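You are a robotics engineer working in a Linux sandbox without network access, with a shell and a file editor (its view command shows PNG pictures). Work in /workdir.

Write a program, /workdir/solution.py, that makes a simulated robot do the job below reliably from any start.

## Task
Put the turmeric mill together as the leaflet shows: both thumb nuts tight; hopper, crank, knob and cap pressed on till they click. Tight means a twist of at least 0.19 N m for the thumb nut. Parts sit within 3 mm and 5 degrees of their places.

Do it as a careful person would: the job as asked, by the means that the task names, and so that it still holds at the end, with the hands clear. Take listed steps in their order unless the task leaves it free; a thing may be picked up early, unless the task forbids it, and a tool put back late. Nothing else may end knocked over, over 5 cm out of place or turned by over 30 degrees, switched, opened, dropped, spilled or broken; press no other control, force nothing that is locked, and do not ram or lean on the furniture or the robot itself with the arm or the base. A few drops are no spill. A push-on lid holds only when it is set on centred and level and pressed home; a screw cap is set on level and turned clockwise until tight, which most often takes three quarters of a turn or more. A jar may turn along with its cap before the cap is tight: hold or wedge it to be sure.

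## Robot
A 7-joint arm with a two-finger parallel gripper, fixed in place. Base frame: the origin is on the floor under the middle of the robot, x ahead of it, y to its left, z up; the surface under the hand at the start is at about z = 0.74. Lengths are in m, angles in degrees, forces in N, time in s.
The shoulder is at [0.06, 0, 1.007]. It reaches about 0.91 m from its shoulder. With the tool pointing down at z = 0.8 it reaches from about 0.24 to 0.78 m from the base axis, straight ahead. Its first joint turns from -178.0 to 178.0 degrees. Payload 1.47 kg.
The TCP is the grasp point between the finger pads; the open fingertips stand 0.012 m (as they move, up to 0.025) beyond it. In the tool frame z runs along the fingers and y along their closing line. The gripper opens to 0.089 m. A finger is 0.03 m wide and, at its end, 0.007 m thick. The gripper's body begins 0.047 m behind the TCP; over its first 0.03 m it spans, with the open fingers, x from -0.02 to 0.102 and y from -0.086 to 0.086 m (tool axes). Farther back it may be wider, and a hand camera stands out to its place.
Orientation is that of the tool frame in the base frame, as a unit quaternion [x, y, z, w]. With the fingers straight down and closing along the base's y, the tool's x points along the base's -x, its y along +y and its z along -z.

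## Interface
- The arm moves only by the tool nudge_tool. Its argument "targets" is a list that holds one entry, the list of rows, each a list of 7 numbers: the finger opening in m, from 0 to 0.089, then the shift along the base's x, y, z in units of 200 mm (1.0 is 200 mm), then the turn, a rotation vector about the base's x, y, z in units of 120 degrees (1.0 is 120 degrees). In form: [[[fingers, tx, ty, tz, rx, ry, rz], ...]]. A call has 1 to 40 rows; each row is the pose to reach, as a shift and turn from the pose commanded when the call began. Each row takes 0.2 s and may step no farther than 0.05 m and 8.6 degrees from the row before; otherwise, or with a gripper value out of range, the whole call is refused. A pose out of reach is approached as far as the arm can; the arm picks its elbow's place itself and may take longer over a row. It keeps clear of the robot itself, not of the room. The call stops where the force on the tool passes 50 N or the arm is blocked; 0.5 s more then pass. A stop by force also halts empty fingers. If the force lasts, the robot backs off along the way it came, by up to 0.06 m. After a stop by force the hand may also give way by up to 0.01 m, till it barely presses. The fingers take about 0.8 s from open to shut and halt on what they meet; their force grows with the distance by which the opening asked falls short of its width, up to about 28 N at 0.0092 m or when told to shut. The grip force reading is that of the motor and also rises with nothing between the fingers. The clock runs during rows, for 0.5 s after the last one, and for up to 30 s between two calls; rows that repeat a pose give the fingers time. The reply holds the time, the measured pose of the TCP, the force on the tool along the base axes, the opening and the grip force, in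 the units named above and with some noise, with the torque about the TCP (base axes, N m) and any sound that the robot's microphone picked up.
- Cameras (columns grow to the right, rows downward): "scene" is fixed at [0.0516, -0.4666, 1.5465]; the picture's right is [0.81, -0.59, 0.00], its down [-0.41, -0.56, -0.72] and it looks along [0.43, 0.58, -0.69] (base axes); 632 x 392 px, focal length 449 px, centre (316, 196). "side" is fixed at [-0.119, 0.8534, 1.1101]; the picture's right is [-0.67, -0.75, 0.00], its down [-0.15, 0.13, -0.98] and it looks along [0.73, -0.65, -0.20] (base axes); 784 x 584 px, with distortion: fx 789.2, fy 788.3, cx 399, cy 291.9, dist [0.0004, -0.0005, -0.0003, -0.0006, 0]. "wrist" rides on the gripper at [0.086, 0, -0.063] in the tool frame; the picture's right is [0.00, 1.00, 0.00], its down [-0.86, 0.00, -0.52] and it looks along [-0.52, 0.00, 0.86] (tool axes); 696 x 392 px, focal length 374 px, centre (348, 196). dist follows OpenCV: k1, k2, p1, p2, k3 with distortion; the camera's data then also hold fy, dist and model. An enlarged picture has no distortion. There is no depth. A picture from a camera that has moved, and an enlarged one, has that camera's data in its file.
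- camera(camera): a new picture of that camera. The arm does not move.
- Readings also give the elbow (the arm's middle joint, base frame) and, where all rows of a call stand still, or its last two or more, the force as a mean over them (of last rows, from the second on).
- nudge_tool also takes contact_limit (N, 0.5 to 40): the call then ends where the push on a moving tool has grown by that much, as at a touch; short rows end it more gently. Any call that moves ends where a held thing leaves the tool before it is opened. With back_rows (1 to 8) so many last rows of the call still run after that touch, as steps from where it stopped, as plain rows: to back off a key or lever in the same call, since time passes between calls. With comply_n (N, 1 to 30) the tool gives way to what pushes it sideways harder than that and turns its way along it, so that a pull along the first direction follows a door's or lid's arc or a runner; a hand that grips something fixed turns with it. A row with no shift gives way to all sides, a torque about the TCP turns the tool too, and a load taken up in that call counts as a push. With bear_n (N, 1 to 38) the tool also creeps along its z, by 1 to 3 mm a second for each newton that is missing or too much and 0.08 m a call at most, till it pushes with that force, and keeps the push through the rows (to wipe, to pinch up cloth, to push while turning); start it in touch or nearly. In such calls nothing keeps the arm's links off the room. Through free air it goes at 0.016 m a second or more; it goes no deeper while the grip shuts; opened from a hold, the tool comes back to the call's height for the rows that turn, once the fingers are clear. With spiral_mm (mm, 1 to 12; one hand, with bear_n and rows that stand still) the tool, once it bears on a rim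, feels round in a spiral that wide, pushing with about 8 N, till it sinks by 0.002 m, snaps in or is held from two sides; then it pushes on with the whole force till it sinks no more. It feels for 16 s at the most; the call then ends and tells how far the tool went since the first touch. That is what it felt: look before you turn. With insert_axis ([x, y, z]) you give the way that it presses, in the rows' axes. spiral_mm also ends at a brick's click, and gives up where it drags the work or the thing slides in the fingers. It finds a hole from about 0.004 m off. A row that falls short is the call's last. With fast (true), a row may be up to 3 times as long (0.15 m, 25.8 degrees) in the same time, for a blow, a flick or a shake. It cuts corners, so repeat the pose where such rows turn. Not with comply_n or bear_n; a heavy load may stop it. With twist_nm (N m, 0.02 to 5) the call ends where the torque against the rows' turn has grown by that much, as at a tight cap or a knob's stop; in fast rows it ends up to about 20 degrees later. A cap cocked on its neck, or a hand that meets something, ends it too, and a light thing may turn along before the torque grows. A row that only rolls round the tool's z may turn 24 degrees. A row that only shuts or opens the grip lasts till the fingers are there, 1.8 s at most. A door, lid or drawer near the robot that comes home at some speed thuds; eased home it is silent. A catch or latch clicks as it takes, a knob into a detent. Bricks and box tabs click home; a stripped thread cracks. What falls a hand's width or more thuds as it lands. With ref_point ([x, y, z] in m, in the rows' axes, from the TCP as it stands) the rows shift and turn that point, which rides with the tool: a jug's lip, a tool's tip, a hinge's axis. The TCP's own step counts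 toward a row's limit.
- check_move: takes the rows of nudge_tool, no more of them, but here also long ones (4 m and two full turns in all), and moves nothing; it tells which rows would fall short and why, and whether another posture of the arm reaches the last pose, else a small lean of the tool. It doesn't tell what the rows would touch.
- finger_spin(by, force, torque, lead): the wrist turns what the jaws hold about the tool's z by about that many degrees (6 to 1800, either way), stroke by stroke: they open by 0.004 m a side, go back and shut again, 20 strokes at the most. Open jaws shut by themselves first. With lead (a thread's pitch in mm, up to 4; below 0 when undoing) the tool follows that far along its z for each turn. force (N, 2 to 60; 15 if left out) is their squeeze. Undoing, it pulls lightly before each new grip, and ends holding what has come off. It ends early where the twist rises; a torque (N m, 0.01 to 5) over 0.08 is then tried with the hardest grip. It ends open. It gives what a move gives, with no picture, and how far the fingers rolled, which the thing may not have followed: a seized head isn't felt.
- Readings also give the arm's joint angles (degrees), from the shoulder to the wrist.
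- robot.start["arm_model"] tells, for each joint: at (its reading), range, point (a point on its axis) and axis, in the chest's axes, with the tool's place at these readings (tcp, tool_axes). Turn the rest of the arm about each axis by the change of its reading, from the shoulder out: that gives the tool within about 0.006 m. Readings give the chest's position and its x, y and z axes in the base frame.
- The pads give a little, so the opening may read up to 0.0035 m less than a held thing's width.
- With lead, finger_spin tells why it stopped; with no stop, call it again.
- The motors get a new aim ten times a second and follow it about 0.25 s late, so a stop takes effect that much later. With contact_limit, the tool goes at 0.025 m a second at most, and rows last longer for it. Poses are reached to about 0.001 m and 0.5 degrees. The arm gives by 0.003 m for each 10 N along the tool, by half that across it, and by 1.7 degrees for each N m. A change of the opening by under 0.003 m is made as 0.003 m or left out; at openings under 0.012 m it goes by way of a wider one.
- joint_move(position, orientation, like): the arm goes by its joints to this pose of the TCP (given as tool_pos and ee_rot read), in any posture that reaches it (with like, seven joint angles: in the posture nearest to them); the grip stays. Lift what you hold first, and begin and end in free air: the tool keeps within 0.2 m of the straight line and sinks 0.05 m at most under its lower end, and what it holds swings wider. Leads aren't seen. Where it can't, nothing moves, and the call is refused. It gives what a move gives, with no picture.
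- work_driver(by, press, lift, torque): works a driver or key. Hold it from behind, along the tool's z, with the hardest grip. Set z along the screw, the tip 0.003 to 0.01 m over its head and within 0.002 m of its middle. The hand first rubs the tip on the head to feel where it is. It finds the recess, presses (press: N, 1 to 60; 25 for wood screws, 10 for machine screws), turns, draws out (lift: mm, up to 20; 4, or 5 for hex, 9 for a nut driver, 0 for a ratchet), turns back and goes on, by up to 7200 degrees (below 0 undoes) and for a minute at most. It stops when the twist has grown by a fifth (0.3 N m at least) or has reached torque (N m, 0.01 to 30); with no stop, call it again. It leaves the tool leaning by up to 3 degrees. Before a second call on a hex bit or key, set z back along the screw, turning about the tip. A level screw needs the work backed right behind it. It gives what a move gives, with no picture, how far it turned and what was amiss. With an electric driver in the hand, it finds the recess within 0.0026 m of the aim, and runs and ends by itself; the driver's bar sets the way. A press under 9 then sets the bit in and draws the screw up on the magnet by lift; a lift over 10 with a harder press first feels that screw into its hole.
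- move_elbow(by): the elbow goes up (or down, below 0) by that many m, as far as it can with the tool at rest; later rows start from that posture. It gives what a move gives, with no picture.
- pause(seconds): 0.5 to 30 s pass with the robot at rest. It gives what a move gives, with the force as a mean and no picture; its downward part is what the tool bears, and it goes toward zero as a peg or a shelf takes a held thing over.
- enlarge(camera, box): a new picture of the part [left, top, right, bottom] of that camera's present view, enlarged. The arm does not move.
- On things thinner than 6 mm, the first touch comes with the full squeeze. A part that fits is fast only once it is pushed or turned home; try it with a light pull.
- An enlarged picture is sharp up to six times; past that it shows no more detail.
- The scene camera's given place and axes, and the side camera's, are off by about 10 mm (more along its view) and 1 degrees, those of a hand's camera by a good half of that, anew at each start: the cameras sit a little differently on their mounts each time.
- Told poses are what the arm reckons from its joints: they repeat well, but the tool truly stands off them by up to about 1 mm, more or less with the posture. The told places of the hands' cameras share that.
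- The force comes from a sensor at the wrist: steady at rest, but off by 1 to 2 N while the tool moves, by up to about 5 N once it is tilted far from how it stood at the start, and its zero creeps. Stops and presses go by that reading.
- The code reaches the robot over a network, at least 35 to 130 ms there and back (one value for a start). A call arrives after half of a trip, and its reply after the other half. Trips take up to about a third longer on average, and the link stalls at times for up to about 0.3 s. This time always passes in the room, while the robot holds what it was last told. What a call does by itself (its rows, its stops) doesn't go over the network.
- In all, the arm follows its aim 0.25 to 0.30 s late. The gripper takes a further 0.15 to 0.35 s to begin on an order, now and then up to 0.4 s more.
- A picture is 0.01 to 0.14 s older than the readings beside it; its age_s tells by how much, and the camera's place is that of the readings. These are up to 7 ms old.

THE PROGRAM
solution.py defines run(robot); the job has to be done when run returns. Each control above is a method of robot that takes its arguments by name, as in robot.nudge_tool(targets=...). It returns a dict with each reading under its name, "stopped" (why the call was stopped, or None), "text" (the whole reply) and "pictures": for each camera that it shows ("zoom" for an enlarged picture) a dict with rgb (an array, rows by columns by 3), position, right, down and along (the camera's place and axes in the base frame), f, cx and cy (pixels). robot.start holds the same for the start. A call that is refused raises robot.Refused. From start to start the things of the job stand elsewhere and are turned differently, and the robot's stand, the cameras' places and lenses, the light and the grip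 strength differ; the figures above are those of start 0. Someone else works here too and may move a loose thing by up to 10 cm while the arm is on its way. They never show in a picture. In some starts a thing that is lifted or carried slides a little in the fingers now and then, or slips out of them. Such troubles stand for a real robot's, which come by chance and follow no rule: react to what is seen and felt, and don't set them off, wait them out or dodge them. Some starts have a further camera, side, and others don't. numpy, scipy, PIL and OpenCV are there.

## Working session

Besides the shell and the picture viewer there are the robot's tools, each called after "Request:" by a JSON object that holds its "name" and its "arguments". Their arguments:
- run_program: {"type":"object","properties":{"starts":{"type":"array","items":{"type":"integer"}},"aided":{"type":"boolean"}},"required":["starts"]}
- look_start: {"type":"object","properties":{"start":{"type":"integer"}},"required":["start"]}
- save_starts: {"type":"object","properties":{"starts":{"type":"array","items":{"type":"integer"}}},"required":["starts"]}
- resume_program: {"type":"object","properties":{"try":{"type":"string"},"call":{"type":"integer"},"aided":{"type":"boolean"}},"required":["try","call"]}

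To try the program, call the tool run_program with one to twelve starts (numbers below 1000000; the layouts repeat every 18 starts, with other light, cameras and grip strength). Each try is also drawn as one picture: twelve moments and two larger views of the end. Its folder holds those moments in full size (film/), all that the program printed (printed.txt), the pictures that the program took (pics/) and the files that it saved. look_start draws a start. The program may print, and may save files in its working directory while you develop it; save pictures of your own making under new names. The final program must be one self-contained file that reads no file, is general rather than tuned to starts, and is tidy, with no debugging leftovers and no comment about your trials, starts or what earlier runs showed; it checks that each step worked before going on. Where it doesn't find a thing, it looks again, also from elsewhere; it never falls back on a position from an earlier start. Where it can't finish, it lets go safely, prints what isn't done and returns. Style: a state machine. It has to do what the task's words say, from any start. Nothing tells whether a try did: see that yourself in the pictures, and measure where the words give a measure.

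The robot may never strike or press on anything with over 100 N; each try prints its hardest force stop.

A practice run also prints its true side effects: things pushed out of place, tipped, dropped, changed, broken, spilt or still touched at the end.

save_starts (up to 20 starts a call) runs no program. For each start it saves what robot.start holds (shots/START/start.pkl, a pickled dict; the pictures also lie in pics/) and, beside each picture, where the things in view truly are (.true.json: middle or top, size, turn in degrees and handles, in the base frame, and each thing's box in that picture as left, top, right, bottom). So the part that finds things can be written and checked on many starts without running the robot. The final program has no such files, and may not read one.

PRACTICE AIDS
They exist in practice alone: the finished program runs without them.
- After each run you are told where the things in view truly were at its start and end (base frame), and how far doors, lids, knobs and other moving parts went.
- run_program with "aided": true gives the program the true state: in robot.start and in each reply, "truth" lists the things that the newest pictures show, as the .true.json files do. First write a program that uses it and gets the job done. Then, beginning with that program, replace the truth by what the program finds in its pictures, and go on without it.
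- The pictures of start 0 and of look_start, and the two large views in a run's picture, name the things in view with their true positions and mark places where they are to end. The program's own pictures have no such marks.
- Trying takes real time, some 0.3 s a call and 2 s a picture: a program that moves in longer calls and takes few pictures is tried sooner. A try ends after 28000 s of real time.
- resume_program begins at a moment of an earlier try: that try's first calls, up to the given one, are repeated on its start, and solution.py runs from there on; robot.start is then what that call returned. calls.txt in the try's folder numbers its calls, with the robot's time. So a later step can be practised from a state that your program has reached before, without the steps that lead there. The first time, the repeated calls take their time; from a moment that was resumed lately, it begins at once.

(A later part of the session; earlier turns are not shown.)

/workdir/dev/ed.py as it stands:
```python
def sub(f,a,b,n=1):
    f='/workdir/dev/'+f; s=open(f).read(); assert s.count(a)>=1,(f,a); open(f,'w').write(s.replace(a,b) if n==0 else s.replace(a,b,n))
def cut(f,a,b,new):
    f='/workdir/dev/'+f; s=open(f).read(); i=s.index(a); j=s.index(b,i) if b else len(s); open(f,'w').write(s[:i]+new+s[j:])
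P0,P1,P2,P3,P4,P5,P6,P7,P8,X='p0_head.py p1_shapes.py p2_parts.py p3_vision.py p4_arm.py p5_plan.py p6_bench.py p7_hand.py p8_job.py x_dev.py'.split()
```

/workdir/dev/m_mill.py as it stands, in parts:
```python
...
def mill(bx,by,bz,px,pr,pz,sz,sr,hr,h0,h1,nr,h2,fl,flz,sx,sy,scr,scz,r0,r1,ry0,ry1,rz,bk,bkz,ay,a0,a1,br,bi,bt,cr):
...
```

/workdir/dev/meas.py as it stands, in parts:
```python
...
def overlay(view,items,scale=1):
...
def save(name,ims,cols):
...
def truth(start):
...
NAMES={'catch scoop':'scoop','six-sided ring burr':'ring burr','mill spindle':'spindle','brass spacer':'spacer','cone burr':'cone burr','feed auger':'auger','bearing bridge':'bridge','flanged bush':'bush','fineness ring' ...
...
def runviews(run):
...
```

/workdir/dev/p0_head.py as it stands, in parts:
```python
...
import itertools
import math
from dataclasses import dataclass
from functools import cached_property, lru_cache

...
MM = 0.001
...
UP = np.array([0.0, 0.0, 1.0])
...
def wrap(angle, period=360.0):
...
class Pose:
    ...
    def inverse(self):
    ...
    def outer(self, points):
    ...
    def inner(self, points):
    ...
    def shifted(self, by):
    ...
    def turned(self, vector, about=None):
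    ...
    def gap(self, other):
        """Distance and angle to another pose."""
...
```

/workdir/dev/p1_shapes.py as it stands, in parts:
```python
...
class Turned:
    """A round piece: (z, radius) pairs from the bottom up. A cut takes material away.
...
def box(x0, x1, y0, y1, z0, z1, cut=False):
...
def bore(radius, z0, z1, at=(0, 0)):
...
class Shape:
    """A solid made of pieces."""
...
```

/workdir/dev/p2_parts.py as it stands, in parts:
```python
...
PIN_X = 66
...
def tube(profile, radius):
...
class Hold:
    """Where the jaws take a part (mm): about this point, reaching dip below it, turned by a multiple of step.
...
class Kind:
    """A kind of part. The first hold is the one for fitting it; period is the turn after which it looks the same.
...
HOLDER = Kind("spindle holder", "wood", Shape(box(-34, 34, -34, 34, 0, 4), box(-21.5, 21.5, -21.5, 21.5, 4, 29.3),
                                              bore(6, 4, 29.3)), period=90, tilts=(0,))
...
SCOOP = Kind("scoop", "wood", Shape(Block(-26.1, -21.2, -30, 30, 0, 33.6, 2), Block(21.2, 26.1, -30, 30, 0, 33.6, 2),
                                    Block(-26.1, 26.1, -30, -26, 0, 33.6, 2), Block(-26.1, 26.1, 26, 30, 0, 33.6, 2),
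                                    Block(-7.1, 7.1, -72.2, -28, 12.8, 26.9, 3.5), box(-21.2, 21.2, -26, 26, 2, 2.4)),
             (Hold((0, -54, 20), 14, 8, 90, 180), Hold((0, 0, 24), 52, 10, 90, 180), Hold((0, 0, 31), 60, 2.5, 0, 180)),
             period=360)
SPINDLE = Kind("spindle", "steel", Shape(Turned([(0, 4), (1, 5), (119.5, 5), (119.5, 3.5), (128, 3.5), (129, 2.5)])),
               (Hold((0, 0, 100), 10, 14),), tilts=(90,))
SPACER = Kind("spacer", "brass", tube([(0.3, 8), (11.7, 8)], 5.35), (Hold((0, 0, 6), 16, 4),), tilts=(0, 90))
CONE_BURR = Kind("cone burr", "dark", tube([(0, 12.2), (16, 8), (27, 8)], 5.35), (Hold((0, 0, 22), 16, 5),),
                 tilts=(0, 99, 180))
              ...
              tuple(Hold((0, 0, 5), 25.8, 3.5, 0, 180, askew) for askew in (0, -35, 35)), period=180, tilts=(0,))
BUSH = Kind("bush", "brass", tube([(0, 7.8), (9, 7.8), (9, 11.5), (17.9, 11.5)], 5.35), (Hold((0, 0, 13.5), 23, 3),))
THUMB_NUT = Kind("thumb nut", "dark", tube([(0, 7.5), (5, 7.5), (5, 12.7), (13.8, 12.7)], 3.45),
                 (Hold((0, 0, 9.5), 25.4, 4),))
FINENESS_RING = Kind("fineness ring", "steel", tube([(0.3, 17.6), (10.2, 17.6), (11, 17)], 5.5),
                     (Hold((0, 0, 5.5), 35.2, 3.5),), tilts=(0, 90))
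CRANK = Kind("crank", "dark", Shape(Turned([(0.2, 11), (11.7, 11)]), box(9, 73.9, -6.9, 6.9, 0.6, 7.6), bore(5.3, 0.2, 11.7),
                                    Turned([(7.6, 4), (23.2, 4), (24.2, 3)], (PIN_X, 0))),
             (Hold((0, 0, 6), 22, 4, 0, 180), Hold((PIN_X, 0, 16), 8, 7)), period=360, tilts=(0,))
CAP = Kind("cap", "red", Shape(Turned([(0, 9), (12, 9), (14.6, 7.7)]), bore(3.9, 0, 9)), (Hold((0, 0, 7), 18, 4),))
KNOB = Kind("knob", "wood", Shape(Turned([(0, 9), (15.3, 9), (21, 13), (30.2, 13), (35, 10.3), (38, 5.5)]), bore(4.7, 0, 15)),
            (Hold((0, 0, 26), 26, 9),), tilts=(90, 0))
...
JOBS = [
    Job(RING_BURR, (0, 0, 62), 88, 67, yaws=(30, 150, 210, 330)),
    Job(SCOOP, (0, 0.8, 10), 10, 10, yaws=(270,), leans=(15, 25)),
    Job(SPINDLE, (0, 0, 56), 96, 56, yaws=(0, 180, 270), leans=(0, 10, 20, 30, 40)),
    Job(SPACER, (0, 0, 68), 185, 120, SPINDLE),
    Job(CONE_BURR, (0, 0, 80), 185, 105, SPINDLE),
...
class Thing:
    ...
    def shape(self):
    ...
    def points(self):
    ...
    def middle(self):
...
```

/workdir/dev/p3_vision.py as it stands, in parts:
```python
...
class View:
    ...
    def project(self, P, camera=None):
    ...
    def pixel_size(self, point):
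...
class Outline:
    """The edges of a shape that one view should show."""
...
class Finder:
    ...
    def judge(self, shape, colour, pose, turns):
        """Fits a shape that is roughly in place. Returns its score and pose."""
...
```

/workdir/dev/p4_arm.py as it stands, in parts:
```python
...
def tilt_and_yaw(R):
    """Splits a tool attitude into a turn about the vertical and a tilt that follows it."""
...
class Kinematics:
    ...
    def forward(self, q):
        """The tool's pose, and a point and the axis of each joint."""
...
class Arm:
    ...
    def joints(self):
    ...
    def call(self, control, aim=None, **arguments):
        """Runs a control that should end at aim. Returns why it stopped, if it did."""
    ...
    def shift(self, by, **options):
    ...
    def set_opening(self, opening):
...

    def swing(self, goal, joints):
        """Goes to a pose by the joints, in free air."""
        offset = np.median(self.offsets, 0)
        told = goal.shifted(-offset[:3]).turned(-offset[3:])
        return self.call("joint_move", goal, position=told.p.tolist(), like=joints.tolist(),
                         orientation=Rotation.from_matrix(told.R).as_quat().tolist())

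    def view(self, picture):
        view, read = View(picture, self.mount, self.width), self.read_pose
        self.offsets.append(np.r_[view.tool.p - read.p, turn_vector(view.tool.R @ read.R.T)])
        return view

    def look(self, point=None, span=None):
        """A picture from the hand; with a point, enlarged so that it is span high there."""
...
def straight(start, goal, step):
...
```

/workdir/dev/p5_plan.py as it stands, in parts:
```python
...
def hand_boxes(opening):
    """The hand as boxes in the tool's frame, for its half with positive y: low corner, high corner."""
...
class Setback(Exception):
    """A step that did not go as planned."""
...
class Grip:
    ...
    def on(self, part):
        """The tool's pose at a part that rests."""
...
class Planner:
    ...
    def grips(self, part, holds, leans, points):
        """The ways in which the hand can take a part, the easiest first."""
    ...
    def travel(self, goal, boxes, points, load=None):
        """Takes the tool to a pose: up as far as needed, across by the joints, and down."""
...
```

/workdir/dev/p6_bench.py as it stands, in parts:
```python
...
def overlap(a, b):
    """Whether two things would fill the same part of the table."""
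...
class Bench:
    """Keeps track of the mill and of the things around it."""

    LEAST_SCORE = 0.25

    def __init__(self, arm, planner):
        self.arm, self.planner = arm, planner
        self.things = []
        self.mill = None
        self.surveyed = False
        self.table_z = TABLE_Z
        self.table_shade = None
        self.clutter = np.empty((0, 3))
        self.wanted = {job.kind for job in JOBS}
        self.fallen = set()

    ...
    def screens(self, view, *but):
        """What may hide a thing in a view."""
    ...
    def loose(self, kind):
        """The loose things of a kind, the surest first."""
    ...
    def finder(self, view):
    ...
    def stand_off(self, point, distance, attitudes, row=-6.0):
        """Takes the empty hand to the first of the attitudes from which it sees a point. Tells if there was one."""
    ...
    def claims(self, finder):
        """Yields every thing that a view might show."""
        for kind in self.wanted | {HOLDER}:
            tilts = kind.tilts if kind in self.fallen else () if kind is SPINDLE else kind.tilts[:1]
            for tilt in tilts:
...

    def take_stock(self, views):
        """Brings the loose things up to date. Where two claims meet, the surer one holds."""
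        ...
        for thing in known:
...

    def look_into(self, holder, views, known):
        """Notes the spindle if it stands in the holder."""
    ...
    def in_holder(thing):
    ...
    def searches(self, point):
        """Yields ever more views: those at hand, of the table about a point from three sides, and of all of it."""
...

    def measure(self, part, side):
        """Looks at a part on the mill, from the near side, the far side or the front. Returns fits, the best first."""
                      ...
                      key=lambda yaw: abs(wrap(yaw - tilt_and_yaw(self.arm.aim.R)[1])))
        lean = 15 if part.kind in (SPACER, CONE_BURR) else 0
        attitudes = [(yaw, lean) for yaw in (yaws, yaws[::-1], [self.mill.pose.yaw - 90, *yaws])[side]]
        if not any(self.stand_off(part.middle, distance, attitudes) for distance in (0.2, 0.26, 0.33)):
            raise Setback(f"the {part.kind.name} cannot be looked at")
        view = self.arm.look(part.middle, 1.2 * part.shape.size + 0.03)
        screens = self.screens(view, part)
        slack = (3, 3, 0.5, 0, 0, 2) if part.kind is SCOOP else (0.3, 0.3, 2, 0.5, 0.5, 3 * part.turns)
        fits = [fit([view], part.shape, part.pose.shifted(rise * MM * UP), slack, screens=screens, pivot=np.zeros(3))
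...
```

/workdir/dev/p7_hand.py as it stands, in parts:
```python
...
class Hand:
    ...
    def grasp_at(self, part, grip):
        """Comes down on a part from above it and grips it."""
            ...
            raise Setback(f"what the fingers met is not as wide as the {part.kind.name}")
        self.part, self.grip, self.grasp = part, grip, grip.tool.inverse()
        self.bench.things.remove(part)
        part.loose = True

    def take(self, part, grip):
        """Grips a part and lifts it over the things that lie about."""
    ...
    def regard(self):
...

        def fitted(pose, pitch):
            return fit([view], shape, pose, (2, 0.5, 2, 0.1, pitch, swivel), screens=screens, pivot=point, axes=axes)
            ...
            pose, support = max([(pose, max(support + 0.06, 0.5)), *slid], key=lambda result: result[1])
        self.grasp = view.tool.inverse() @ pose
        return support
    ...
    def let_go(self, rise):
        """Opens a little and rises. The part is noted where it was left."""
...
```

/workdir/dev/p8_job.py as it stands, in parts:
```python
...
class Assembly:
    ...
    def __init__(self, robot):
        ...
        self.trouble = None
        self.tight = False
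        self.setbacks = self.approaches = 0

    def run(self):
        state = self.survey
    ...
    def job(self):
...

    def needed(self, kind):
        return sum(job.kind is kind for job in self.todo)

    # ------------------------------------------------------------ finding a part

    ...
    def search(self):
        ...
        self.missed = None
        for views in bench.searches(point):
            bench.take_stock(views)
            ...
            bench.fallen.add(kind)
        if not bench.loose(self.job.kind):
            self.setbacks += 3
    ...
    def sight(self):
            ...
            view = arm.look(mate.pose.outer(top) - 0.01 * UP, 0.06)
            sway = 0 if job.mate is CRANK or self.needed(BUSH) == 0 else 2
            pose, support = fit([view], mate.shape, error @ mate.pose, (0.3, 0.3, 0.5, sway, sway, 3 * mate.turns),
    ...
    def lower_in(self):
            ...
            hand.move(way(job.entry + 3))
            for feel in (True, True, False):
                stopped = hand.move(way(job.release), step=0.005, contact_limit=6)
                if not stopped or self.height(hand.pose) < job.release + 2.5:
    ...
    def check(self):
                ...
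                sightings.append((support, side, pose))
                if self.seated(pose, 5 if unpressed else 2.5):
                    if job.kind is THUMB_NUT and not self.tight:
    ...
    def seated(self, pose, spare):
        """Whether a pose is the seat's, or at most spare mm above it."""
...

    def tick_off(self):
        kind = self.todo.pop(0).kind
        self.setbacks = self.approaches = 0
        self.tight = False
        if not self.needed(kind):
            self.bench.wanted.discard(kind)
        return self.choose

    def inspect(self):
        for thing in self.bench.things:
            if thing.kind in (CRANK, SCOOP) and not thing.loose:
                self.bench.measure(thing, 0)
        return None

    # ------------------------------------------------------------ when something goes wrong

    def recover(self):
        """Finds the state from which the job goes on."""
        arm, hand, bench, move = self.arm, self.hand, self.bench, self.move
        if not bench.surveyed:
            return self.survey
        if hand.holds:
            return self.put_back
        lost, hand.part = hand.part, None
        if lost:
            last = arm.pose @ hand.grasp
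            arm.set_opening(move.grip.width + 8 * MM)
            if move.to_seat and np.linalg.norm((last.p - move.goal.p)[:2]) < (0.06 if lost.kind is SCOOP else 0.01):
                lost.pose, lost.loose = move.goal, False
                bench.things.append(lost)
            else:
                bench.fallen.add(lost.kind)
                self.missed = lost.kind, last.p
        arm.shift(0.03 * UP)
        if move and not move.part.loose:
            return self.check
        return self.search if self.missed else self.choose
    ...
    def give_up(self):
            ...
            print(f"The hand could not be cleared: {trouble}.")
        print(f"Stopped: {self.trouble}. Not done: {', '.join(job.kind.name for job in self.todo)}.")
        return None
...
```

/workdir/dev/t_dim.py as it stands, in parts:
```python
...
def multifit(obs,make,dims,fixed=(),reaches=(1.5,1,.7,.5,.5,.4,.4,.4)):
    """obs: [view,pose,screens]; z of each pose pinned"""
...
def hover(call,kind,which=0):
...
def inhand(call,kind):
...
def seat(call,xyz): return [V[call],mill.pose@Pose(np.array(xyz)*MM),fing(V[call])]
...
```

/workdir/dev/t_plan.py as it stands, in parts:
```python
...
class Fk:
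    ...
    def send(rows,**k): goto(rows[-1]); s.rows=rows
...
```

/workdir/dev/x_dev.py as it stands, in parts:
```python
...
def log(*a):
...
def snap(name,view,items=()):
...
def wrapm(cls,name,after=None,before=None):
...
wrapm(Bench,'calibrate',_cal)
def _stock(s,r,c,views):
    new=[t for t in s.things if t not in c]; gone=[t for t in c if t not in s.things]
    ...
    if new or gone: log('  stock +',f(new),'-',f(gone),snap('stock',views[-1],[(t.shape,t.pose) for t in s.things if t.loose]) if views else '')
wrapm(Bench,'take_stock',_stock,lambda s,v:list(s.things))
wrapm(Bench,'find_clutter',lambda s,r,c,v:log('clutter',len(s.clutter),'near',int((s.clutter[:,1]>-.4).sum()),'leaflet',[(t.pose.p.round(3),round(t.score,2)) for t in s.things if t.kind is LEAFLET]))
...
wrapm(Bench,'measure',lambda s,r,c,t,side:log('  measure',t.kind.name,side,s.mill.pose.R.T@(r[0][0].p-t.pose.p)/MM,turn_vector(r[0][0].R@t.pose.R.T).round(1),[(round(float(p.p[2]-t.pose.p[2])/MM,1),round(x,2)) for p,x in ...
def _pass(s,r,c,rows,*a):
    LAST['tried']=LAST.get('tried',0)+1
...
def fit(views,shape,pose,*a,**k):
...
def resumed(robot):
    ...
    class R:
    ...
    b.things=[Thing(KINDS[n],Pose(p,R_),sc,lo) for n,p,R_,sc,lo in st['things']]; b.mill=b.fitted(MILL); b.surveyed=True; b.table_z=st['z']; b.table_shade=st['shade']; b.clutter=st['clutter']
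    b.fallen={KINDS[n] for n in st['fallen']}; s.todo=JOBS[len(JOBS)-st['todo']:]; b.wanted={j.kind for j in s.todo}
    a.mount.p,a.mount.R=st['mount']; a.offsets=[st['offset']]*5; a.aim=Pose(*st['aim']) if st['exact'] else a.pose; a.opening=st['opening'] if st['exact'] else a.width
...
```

View /workdir/pics/m.png

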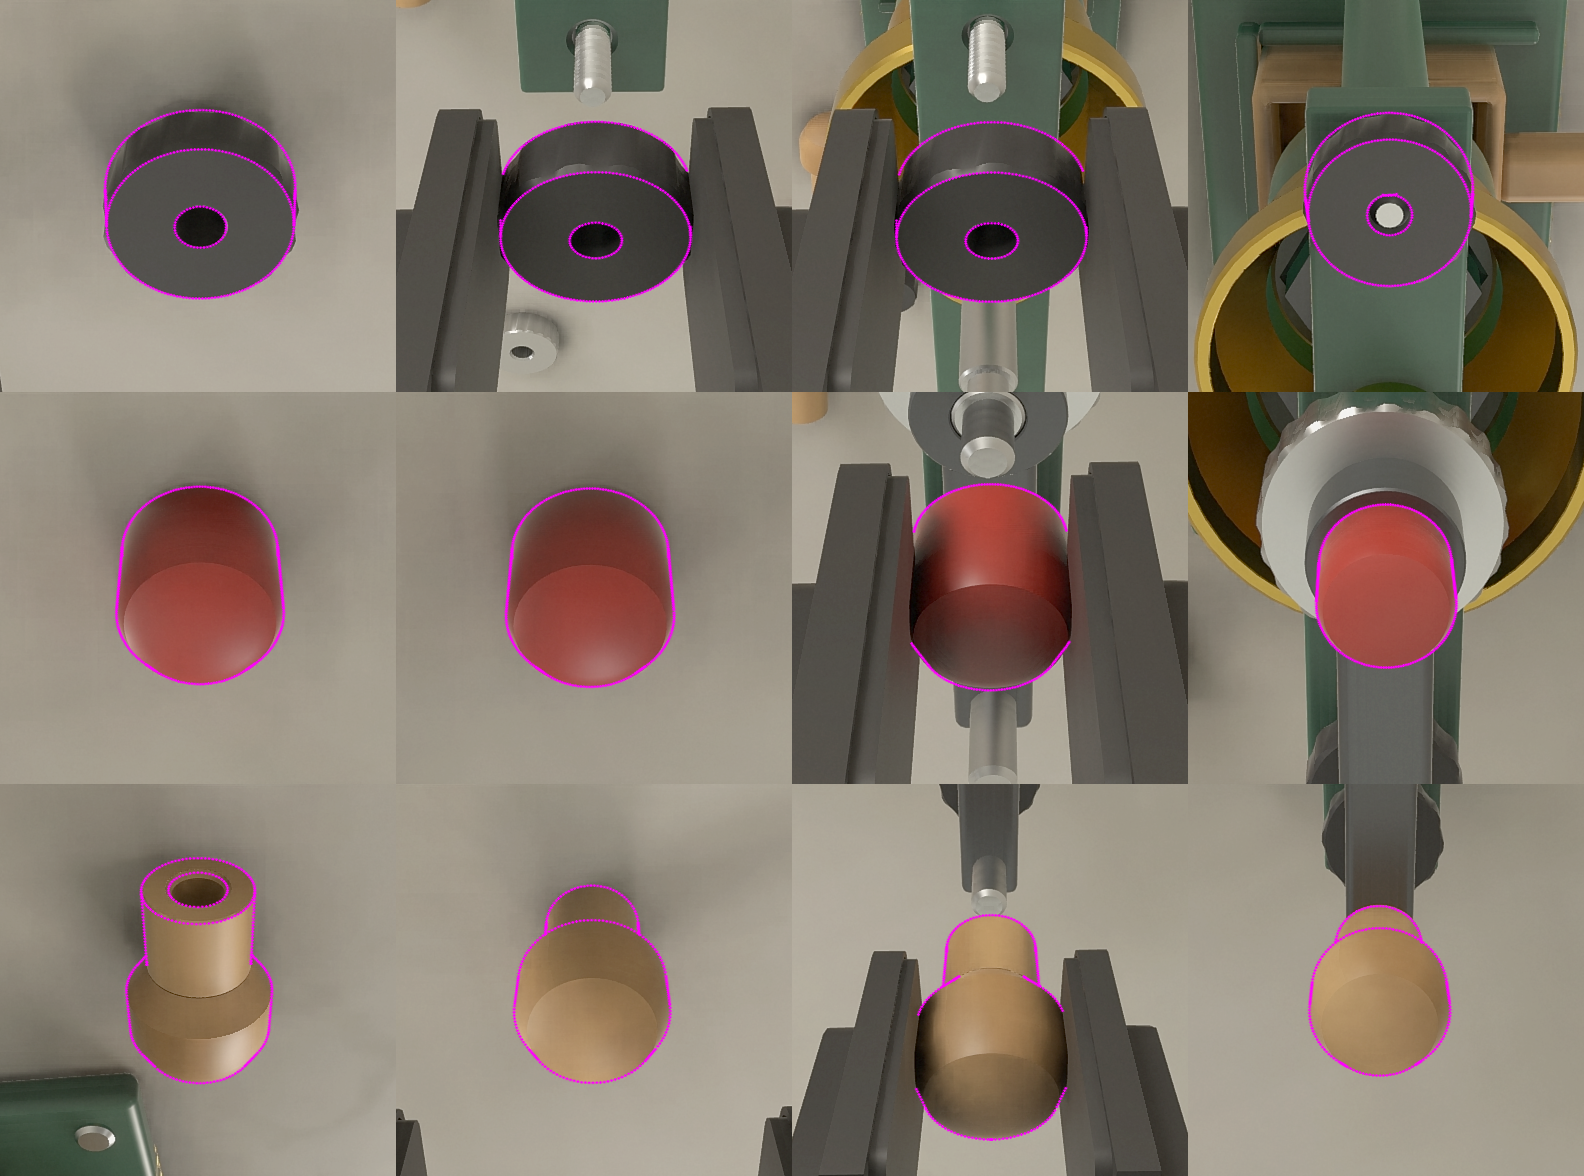

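```bash
cd /workdir && grep -v '^   #' runs/023_start0/log.txt | grep -E "^==|lower_in|inhand|measure" | cut -c1-120 | sed -n 1,70p; cat > dev/t_look.py <<'E'
import sys; sys.path.insert(0,'/workdir/dev')
from meas import *
V=runviews(23)
print([ (c,f.split('/')[-1][4]) for c,f in zip(V.calls,V.files)][12:-58])
E
python3 dev/t_look.py | tr -d "' "
```

```text
== pick ring burr #37 t 44.9 [0.751, 0.22, 0.74] tilt 0 lean 10 cost 1.45 seat
  lower_in ring burr #46 t 74.9
  inhand [-0.25  0.05 -0.18] [-0.  0. -0.] 0.9 [  0.2  -1.  102.2] s003
  inhand [-0.13 -0.02  0.08] [-0.  0. -0.] 0.93 [-0.2  0.4 66.7] s005
  measure ring burr 0 [-0.27  0.06 -0.1 ] [-0.1  0.   0.5] [(-0.1, 0.92), (-0.2, 0.92), (8.6, 0.2)] s006
== pick crank #58 t 89.6 [0.493, 0.185, 0.74] tilt 0 lean 0 cost 0.9 [0.33 0.3  0.74]
  inhand [-1.11  0.05  1.61] [-0.  0. -0.] 0.8 [-174.8 -291.    13.3] s008
== pick scoop #73 t 112.1 [0.473, 0.303, 0.74] tilt 0 lean 15 cost 3.05 seat
  inhand [-0.07 -0.13  0.61] [-0.  0. -0.] 0.76 [  0.  -74.8  22. ] s010
  measure scoop 0 [-0.03 -0.51  0.03] [0. 0. 0.] [(0.0, 0.73), (3.9, 0.72), (8.0, 0.61)] s012
== pick spindle #96 t 150.3 [0.642, 0.369, 0.744] tilt 0 lean 0 cost 0.42 seat
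  lower_in spindle #106 t 166.3
  inhand [ 0.01 -0.05 -0.21] [ 0. -0.  0.] 0.84 [  0.6   0.1 110.6] s014
  inhand [ 0.47 -0.06 -0.  ] [0. 0. 0.] 0.84 [-0.5  0.1 56. ] s016
  measure spindle 0 [-0.01  0.05 -0.08] [-0. -0.  0.] [(-0.1, 0.84), (4.4, 0.71), (8.1, 0.7)] s017
== pick spacer #118 t 181.8 [0.594, 0.512, 0.74] tilt 0 lean 10 cost 1.41 seat
  lower_in spacer #127 t 193.9
  inhand [0.25 0.03 0.32] [ 0. -0.  0.] 0.88 [  0.1   0.6 198.7] s019
  inhand [ 0.2   0.01 -0.18] [-0.  0. -0.] 0.93 [ -0.   -0.1 120.2] s021
  measure spacer 0 [0.07 0.24 0.39] [ 0.   0.1 -0. ] [(0.4, 0.92), (2.9, 0.86), (10.1, 0.72)] s022
== pick cone burr #140 t 212.8 [0.623, 0.242, 0.74] tilt 0 lean 0 cost 1.69 seat
  lower_in cone burr #149 t 228.6
  inhand [-0.72  0.04  0.45] [-0.  0.  0.] 0.88 [  1.1   0.2 199.2] s024
  inhand [-0.09  0.02  0.09] [-0. -0.  0.] 0.85 [  0.3   0.5 105. ] s026
  measure cone burr 0 [-0.12 -0.29 -0.27] [-0.3 -0.2 -0. ] [(-0.3, 0.91), (1.3, 0.91), (3.4, 0.87)] s027
== pick auger #162 t 249.3 [0.486, -0.0, 0.74] tilt 0 lean 0 cost 0.4 seat
== pick auger #166 t 256.0 [0.485, 0.004, 0.74] tilt 0 lean 0 cost 0.4 seat
  lower_in auger #175 t 267.6
  inhand [ 0.34 -0.09 -0.05] [ 0. -0. -0.] 0.77 [ -0.1   0.  199.3] s030
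  inhand [-0.26 -0.06  0.17] [ 0.  0. -0.] 0.75 [  0.5  -0.7 119. ] s032
  measure auger 0 [-0.1  -0.17 -0.35] [-0.2 -0.1 -0. ] [(-0.4, 0.65), (1.5, 0.58), (8.3, 0.49)] s033
== pick hopper #188 t 286.5 [0.801, 0.067, 0.74] tilt 0 lean 10 cost 1.44 seat
== pick hopper #203 t 307.4 [0.869, 0.026, 0.768] tilt 76 lean 35 cost 4.11 [ 0.63 -0.04  0.77]
  inhand [-0.99 -0.1   1.21] [-0.   0.2  0. ] 0.76 [165.7  11.3  40.8] s037
== pick hopper #217 t 332.0 [0.631, -0.042, 0.768] tilt 76 lean -20 cost 3.19 [ 0.65 -0.03  0.74]
== pick hopper #222 t 339.9 [0.63, -0.039, 0.768] tilt 76 lean -20 cost 3.85 [ 0.65 -0.03  0.74]
  inhand [-0.26  0.08  1.13] [-0.   0.2 -0. ] 0.78 [154.7  31.1  14. ] s041
== pick hopper #237 t 366.4 [0.649, -0.031, 0.74] tilt 0 lean 0 cost 0.48 seat
== pick hopper #240 t 371.6 [0.649, -0.031, 0.74] tilt 0 lean 0 cost 0.48 seat
== pick hopper #256 t 395.3 [0.649, -0.031, 0.74] tilt 0 lean 0 cost 0.48 seat
  lower_in hopper #265 t 408.8
  inhand [-0.19  0.04  0.83] [-0. -0. -0.] 0.66 [  0.4   0.6 197.9] s045
  inhand [ 0.37  0.   -0.08] [-0.  -0.2  0. ] 0.69 [-0.2 -0.1 87.7] s047
  measure hopper 0 [ 0.03 -0.26  0.49] [-0.1 -0.2 -0. ] [(0.5, 0.8), (0.6, 0.79), (6.9, 0.32)] s048
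  measure hopper 0 [ 0.1  -0.07 -0.84] [-0.  -0.1  0. ] [(-0.8, 0.81), (-0.9, 0.81), (10.0, 0.36)] s049
== pick bridge #291 t 452.4 [0.391, -0.062, 0.74] tilt 0 lean 0 cost 1.79 seat
  lower_in bridge #300 t 466.1
  inhand [-0.39  0.08  1.13] [-0. -0.  0.] 0.8 [  0.6   0.1 198.1] s051
  inhand [-0.01 -0.01 -0.06] [ 0.  0. -0.] 0.75 [  0.6  -0.4 133.4] s053
  measure bridge 0 [ 0.11  0.04 -0.1 ] [ 0.1  0.  -0.1] [(-0.1, 0.64), (2.9, 0.63), (5.5, 0.56)] s054
== pick bush #315 t 495.2 [0.538, -0.408, 0.74] tilt 0 lean 0 cost 0.86 seat
== pick bush #323 t 506.6 [0.433, -0.231, 0.74] tilt 0 lean 0 cost 0.41 seat
  lower_in bush #332 t 518.3
!! recover the arm was stopped on its way (stopped in row 5: the held thing left the tool; the commanded pose is now the
== pick bush #335 t 523.1 [0.538, -0.401, 0.74] tilt 0 lean 0 cost 0.53 seat
== pick bush #343 t 534.4 [0.442, -0.164, 0.74] tilt 0 lean 0 cost 0.46 seat
  lower_in bush #352 t 546.4
  inhand [-1.3   0.06  0.89] [-0. -0. -0.] 0.84 [  1.5  -0.4 197.8] s061
  inhand [ 0.47 -0.03 -0.4 ] [-0.  -0.1 -0. ] 0.88 [ -0.6  -0.7 135.3] s063
  measure bush 0 [-0.36 -0.27 -1.77] [-0.5 -0.2 -0. ] [(-1.8, 0.95), (5.6, 0.49), (6.1, 0.49)] s064
== pick thumb nut #365 t 564.9 [0.708, 0.134, 0.74] tilt 0 lean 20 cost 3.97 [0.54 0.28 0.74]
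  inhand [-0.99  0.07  0.76] [-0.  0. -0.] 0.77 [-154.8  -73.5   13.8] s066
== pick thumb nut #382 t 595.9 [0.545, 0.28, 0.74] tilt 0 lean 0 cost 0.4 seat
  lower_in thumb nut #392 t 609.0
  inhand [-2.49  0.08  1.76] [-0.   0.1  0. ] 0.86 [-46.7   0.5 170. ] s068
  inhand [ 0.3  -0.02 -0.22] [-0.  0.  0.] 0.8 [-48.4  -0.4 148.3] s070
  measure thumb nut 0 [-0.06 -0.24 -1.05] [-0.1 -0.1  0. ] [(-1.1, 0.68), (-0.6, 0.66), (8.9, 0.31)] s071
== pick thumb nut #409 t 779.7 [0.57, -0.069, 0.74] tilt 0 lean 0 cost 0.47 seat
  lower_in thumb nut #418 t 792.4
  inhand [-2.24 -0.02  1.67] [-0.   0.1  0. ] 0.84 [ 51.6  -0.1 170.5] s073
[(41,w),(42,z),(48,z),(49,w),(52,z),(58,z),(63,w),(64,z),(70,w),(78,w),(79,w),(85,w),(86,w),(96,z),(101,w),(102,w),(108,w),(109,w),(112,w),(118,z),(122,w),(123,z),(129,z),(130,w),(131,z),(134,z),(140,z),(144,w),(145,z),(151,z),(152,w),(153,z),(156,z),(162,z),(166,w),(170,w),(171,z),(177,z),(178,w),(179,z),(182,z),(188,z),(192,w),(193,z),(203,w),(207,w),(208,z),(214,w),(222,w),(227,w),(228,z),(234,w),(245,w),(246,z),(256,w),(260,w),(261,z),(267,w),(268,w),(271,w),(276,z),(291,z),(295,w),(296,w),(303,w),(304,w),(309,w),(315,z),(319,w),(323,w),(327,w),(328,z),(339,w),(343,w),(347,w),(348,z),(354,z),(355,w),(356,z),(359,z),(365,z),(370,w),(371,z),(379,z)]
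```

```bash
cd /workdir && python3 - <<'E'
exec(open('/workdir/dev/ed.py').read())
sub(P2,'tube([(0, 7.5), (5, 7.5), (5, 12.7), (13.8, 12.7)], 3.45),\n                 (Hold((0, 0, 9.5), 25.4, 4),))','tube([(0, 7.5), (5.5, 7.5), (5.5, 13), (13.65, 12.25)], 3.4),\n                 (Hold((0, 0, 9.5), 25.6, 4),))')
sub(P2,'Turned([(0, 9), (12, 9), (14.6, 7.7)]), bore(3.9, 0, 9)), (Hold((0, 0, 7), 18, 4),))','Turned([(0.3, 9), (12.2, 9), (15, 7.2)], smooth=True), bore(3.9, 0.3, 9)),\n           (Hold((0, 0, 7), 18, 4),))')
sub(P2,'Turned([(0, 9), (15.3, 9), (21, 13), (30.2, 13), (35, 10.3), (38, 5.5)]), bore(4.7, 0, 15)),','Turned([(0, 9), (15, 9), (20.8, 13), (29.8, 13), (34.7, 10.5), (38, 5.5)], smooth=True),\n                                  bore(4.7, 0, 15)),')
E
cat > dev/t_dim2.py <<'E'
from t_dim import *
ims=[]
def show(obs,sh):
    for v,p,s in obs[:4]:
        c=int(np.clip(v.project(p.outer(sh.middle))[0],198,498)); ims.append(overlay(v,[(sh,p,s)])[:,c-198:c+198])
obs=[hover(328,BUSH),hover(348,BUSH),inhand(354,BUSH),seat(365,(0,0,135))]
show(obs,multifit(obs,lambda a,b,c,e,h:tube([(0,a),(e,a),(e,b),(h,b)],c),dict(a=7.8,b=11.5,c=5.35,e=9,h=17.9)))
obs=[hover(440,FINENESS_RING),hover(456,FINENESS_RING),inhand(462,FINENESS_RING),seat(473,(0,0,153))]
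show(obs,multifit(obs,lambda a,b,c,e,h:tube([(e,a),(h,b)],c),dict(a=17.6,b=17.2,c=5.5,e=.3,h=11)))
obs=[hover(478,CRANK),hover(64,CRANK),hover(145,CONE_BURR),inhand(151,CONE_BURR)]
o2=obs[2:]; multifit(o2,lambda a,b,c,e,h:tube([(0,a),(e,b),(h,b)],c),dict(a=12.2,b=8,c=5.35,e=16,h=27))
obs=[hover(478,CRANK),hover(64,CRANK),seat(510,(0,0,164)),seat(495,(0,0,165))]
for o in obs[2:]: o[2]=o[2]
show(obs,multifit(obs,lambda a,b,c,d,e,f,g,h,i:Shape(Turned([(i,a),(b,a)]),box(9,c,-d,d,e,f),bore(g,i,b),Turned([(f,4),(h-1,4),(h,3)],(PIN_X,0))),dict(a=11,b=11.7,c=73.9,d=6.9,e=.6,f=7.6,g=5.3,h=24.2,i=.2)))
save('m',ims,4)
E
cd dev && python3 t_dim2.py
```

```text
{'a': 7.69, 'b': 11.49, 'c': 5.28, 'e': 8.89, 'h': 17.38}
[-0.17  0.1  -0.28] 0.95
[-0.27  0.16 -0.44] 0.94
[-0.08  0.63  0.55] 0.87
[-0.   -0.02  0.  ] 0.85
{'a': 17.51, 'b': 17.22, 'c': 5.57, 'e': 0.11, 'h': 10.8}
[-0.01  0.01 -0.03] 0.69
[-0.03  0.06 -0.1 ] 0.84
[-0.    0.04  0.03] 0.77
[-0.01  0.16  0.32] 0.78
{'a': 12.27, 'b': 7.98, 'c': 5.3, 'e': 15.99, 'h': 26.86}
[-0.01  0.03 -0.03] 0.84
[ 0.   -0.09 -0.07] 0.88
{'a': 11.04, 'b': 11.16, 'c': 73.71, 'd': 6.97, 'e': 0.6, 'f': 7.89, 'g': 5.25, 'h': 24.08, 'i': 0.43}
[-0.   -0.03 -0.03] 0.78
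[-0.   -0.16 -0.15] 0.73
[ 0.06 -0.08 -0.19] 0.69
[0.04 0.05 0.18] 0.73
```

View /workdir/pics/m.png

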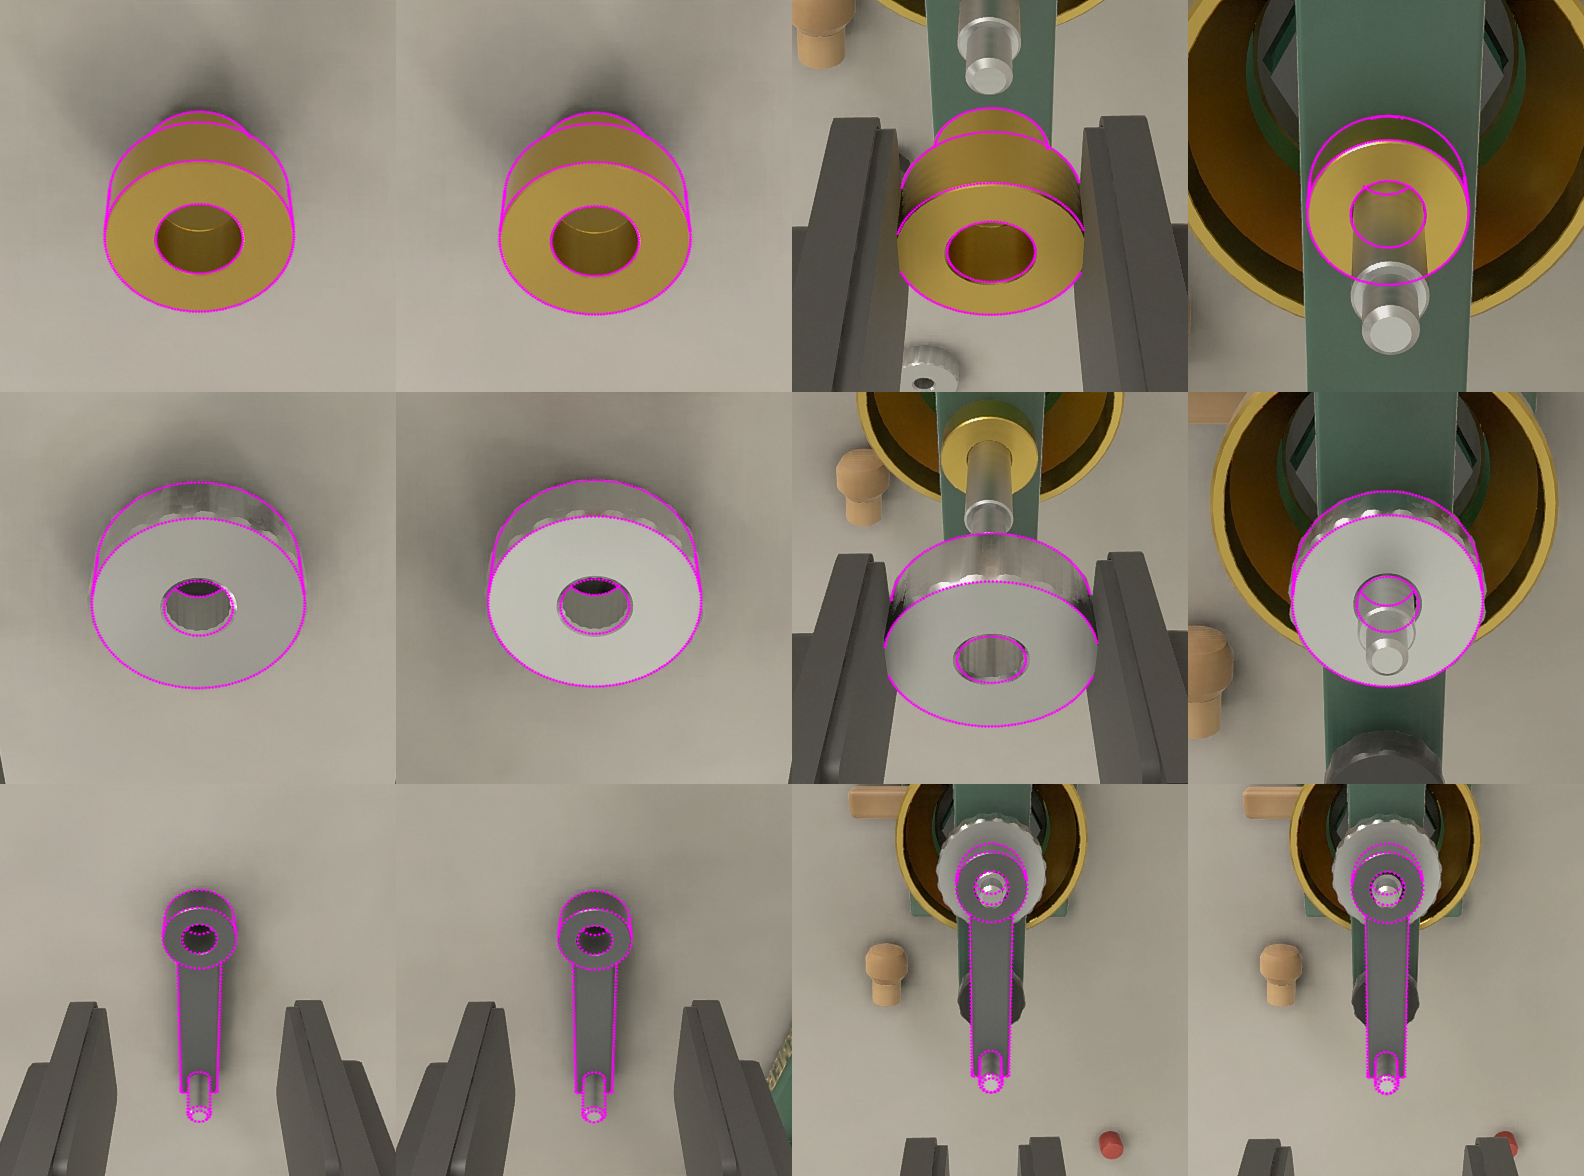

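```bash
cd /workdir && python3 - <<'E'
exec(open('/workdir/dev/ed.py').read())
sub(P2,'tube([(0, 7.8), (9, 7.8), (9, 11.5), (17.9, 11.5)], 5.35)','tube([(0, 7.7), (8.9, 7.7), (8.9, 11.5), (17.6, 11.5)], 5.3)')
sub(P2,'tube([(0.3, 17.6), (10.2, 17.6), (11, 17)], 5.5)','tube([(0.1, 17.5), (10.8, 17.25)], 5.55)')
cut(P2,'CRANK = Kind(','             (Hold((0, 0, 6), 22','''CRANK = Kind("crank", "dark", Shape(Turned([(0.4, 11), (11.2, 11)]), box(9, 73.7, -7, 7, 0.6, 7.9), bore(5.25, 0.4, 11.2),
                                    Turned([(7.9, 4), (23.1, 4), (24.1, 3)], (PIN_X, 0))),
''')
sub(P0,'import math\n','import math\nfrom collections import Counter\n')
# swing fallback
cut(P4,'    def swing(self','    def view(self','''    def swing(self, goal, joints):
        """Goes to a pose by the joints, in free air. Where that is refused, rows follow the same way."""
        offset = np.median(self.offsets, 0)
        told = goal.shifted(-offset[:3]).turned(-offset[3:])
        try:
            return self.call("joint_move", goal, position=told.p.tolist(), like=joints.tolist(),
                             orientation=Rotation.from_matrix(told.R).as_quat().tolist())
        except self.robot.Refused:
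            marks = [self.kinematics.forward(q)[0] for q in np.radians(np.linspace(self.joints, joints, 12)[1:-1])]
            return self.send([pose for a, b in zip([self.aim, *marks], [*marks, goal]) for pose in straight(a, b, 0.03)])

''')
# stock
sub(P6,'    LEAST_SCORE = 0.25\n','    LEAST_SCORE = 0.25\n    SURE_SCORE = 0.53\n')
sub(P6,'''        self.wanted = {job.kind for job in JOBS}
''','''        self.wanted = Counter([HOLDER, *(job.kind for job in JOBS)])
        self.mistaken = []
''')
sub(P6,'for kind in self.wanted | {HOLDER}:','for kind in +self.wanted:')
cut(P6,'    def take_stock(','    def look_into(','''    def doubtful(self, claim):
        """Whether a claim lies among clutter, or where a like one has proved wrong."""
        like = [thing.points for thing in self.mistaken if thing.kind is claim.kind and abs(thing.tilt - claim.tilt) < 20]
        return cdist([claim.middle[:2]], np.vstack([self.clutter, *like])[:, :2]).min(initial=1.0) < 0.015

    def confirm(self, thing, finders):
        """Judges a known thing anew. It takes a near view to rule it out."""
        finders = [finder for finder in finders
                   if Outline(finder.view, thing.shape, thing.pose, self.screens(finder.view, thing)).share > 0.75]
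        if finders:
            score, pose = max((finder.judge(thing.shape, thing.kind.colour, thing.pose, thing.turns) for finder in finders),
                              key=lambda verdict: verdict[0])
            if score > self.LEAST_SCORE or any(finder.view.pixel_size(thing.middle) < 0.7 * MM for finder in finders):
                thing.score, thing.pose = score, pose
            else:
                thing.score = min(thing.score, 0.3)

    def take_stock(self, views, picky=True):
        """Brings the loose things up to date. Where two claims meet, or a kind has too many, the surer ones hold."""
        finders = [self.finder(view) for view in views]
        known = [thing for thing in self.things if thing.loose and not self.in_holder(thing)]
        for thing in known:
            self.confirm(thing, finders)
        claims = known + [claim for finder in finders for claim in self.claims(finder)]
        spindles = [thing for thing in self.things if self.in_holder(thing)]
        self.things = [thing for thing in self.things if not thing.loose]
        for claim in sorted(claims, key=lambda thing: -thing.score - 0.1 * (thing in known)):
            others = [thing for thing in self.things if thing.loose or thing is self.mill]
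            if claim.score < self.LEAST_SCORE or any(overlap(claim, other) for other in others):
                continue
            surplus = len(self.loose(claim.kind)) >= self.wanted[claim.kind]
            if claim.score > self.SURE_SCORE or not (surplus or picky and claim not in known and self.doubtful(claim)):
                self.things.append(claim)
                self.clutter = self.clutter[cdist(self.clutter[:, :2], claim.points[::8, :2]).min(1) > 0.025]
        if self.wanted[SPINDLE]:
            for holder in self.loose(HOLDER):
                self.look_into(holder, views, spindles)

''')
cut(P6,'        lean = 15 if part.kind in','        if not any(self.stand_off(part.middle','''        leans = (15,) if part.kind in (SPACER, CONE_BURR) else (-15, 0) if part.pose.p[2] > self.table_z + 0.13 else (0,)
        attitudes = list(itertools.product((yaws, yaws[::-1], [self.mill.pose.yaw - 90, *yaws])[side], leans))
''')
sub(P6,'else (0.3, 0.3, 2, 0.5, 0.5, 3 * part.turns)','else (0.15, 0.15, 2, 0.5, 0.5, 3 * part.turns)')
# hand
sub(P7,'''        self.part, self.grip, self.grasp = part, grip, grip.tool.inverse()
''','''        self.part, self.grip = part, grip
        self.grasp = grip.tool.inverse().shifted(arm.pose.inner(tool.p) * [1, 0, 1])
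''')
cut(P7,'        def fitted(pose, pitch):','        self.grasp = view.tool.inverse() @ pose','''        def fitted(pose, across, down, pitch):
            return fit([view], shape, pose, (across, 0.5, down, 0.1, pitch, swivel), screens=screens, pivot=point, axes=axes)

        # One picture hardly tells a shift across the fingers from one along them, so these are tried apart.
        before = view.tool @ self.grasp
        pose, support = fitted(before, 2, 0, 0.3)
        moved = np.linalg.norm(pose.outer(point) - before.outer(point)) > MM
        if moved or support < 0.65:
            slid = [fitted(before.turned(pitch * axes[:, 1], before.outer(point)).shifted(-sag * MM * UP), 0.2, 3, 4)
                    for sag in (-4, 0, 4, 8) for pitch in (-7, 0, 7)]
            pose, support = max([(pose, max(support + 0.06 * (not moved), 0.5)), *slid], key=lambda result: result[1])
''')
# job
cut(P8,'        for views in bench.searches(point):','        if not bench.loose(self.job.kind):','''        seen = []
        for views in bench.searches(point):
            bench.take_stock(views)
            if sum(thing.score > 0.29 for thing in bench.loose(kind)) >= bench.wanted[kind]:
                return self.choose
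            bench.fallen.add(kind)
            seen += views
        bench.take_stock(seen, picky=False)
''')
cut(P8,'    def needed(self','    # ------------------------------------------------------------ finding','')
sub(P8,'self.needed(BUSH) == 0','not bench.wanted[BUSH]')
sub(P8,'''            bench.things.remove(part)
        if part not in bench.things:
''','''            bench.things.remove(part)
            bench.mistaken.append(part)
        if part not in bench.things:
''')
cut(P8,'    def tick_off(self','    # ------------------------------------------------------------ when something','''    def tick_off(self):
        self.bench.wanted[self.todo.pop(0).kind] -= 1
        self.setbacks = self.approaches = 0
        self.tight = False
        return self.choose

    def inspect(self):
        """A last look at the two parts that are still free to move: the scoop, and the crank with its knob."""
        self.move, astray = None, {}
        for kind in (SCOOP, KNOB):
            part = self.bench.fitted(kind)
            pose, support = self.bench.locate(part)
            if support < 0.4 or pose.gap(part.pose)[0] > 2 * MM:
                astray[kind] = pose
        if KNOB in astray and self.approaches < 3:
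            self.approaches += 1
            return lambda: self.turn_crank(astray[KNOB])
        print(f"Out of place: {', '.join(kind.name for kind in astray)}." if astray else "The mill is put together.")
        return None

    def turn_crank(self, pose):
        """Brings the crank into line by its knob."""
        knob, hand = self.bench.fitted(KNOB), self.hand
        seat, knob.pose = knob.pose, pose
        try:
            for grip in self.planner.grips(knob, KNOB.holds, (0,), self.bench.points(knob))[:1]:
                self.arm.set_opening(grip.opening)
                self.planner.travel(grip.on(knob).shifted(0.04 * UP), hand_boxes(grip.opening), self.bench.points())
                hand.grasp_at(knob, grip)
                self.arm.shift((seat.p - pose.p) * [1, 1, 0], step=0.002, contact_limit=8)
                hand.let_go(0.04)
        finally:
            knob.pose, knob.loose = seat, False
        return self.inspect

''')
cut(P6,'    def measure(self','        view = self.arm.look(part.middle, 1.2','''    def view_of(self, part, side):
        """An enlarged picture of a part on the mill, from the near side, the far side or the front."""
        yaws = sorted((self.mill.pose.yaw + yaw for yaw in (0, 180)),
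                      key=lambda yaw: abs(wrap(yaw - tilt_and_yaw(self.arm.aim.R)[1])))
        leans = (15,) if part.kind in (SPACER, CONE_BURR) else (-15, 0) if part.pose.p[2] > self.table_z + 0.13 else (0,)
        attitudes = list(itertools.product((yaws, yaws[::-1], [self.mill.pose.yaw - 90, *yaws])[side], leans))
        if not any(self.stand_off(part.middle, distance, attitudes) for distance in (0.2, 0.26, 0.33)):
            raise Setback(f"the {part.kind.name} cannot be looked at")
        return self.arm.look(part.middle, 1.2 * part.shape.size + 0.03)

    def locate(self, part):
        """Where a part on the mill has got to, at the height of its seat. Returns its pose and the share of edges seen."""
        view = self.view_of(part, 0)
        return fit([view], part.shape, part.pose, (5, 5, 0, 0, 0, 2 * part.turns), (8, 5, 3, 2, 1.2, 0.7, 0.5),
                   self.screens(view, part))

    def measure(self, part, side):
        """How deep and how straight a part sits on the mill. Returns fits, the best first."""
''')
sub(P6,'        view = self.arm.look(part.middle, 1.2 * part.shape.size + 0.03)\n        screens','        view = self.view_of(part, side)\n        screens')
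sub(P8,'''            for feel in (True, True, False):
''','''            for feel in (False, True, True, False):
''')
sub(P8,'if self.seated(pose, 5 if unpressed else 2.5):','if self.seated(pose, 5 if job.press else 2.5):')
sub(P8,'''        self.tight = False
        self.setbacks = self.approaches = 0

    def run''','''        self.tight = False
        self.setbacks = self.approaches = 0

    def run''')
sub(P8,'''        print(f"Stopped: {self.trouble}. Not done: {', '.join(job.kind.name for job in self.todo)}.")''','''        left = [job.kind.name for job in self.todo] or ["the last look"]
        print(f"Stopped: {self.trouble}. Not done: {', '.join(left)}.")''')
sub(X,'b.wanted={j.kind for j in s.todo}','b.wanted=Counter([HOLDER]+[j.kind for j in s.todo])')
sub(X,'def _stock(s,r,c,views):','def _stock(s,r,c,views,**k):')
sub(X,'lambda s,v:list(s.things))','lambda s,v,**k:list(s.things))')
sub(X,"def _pass(","wrapm(Bench,'locate',lambda s,r,c,t:log('  locate',t.kind.name,s.mill.pose.R.T@(r[0].p-t.pose.p)/MM,r[1],snap(t.kind.name+'_last',LAST['view'],[(t.shape,r[0],s.screens(LAST['view'],t))])))\ndef _pass(")
E
grep -n "needed" dev/p*.py; python3 - <<'E'
import sys; sys.path.insert(0,'/workdir/dev')
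from meas import *
for s in (0,1,2):
  print([(t['name'],[round(x,2) for x in t['centre'][:2]],t['size'][2]) for t in truth(s) if t['name'] not in NAMES])
E
```

```text
dev/p5_plan.py:179:        """Takes the tool to a pose: up as far as needed, across by the joints, and down."""
[]
[]
[]
```

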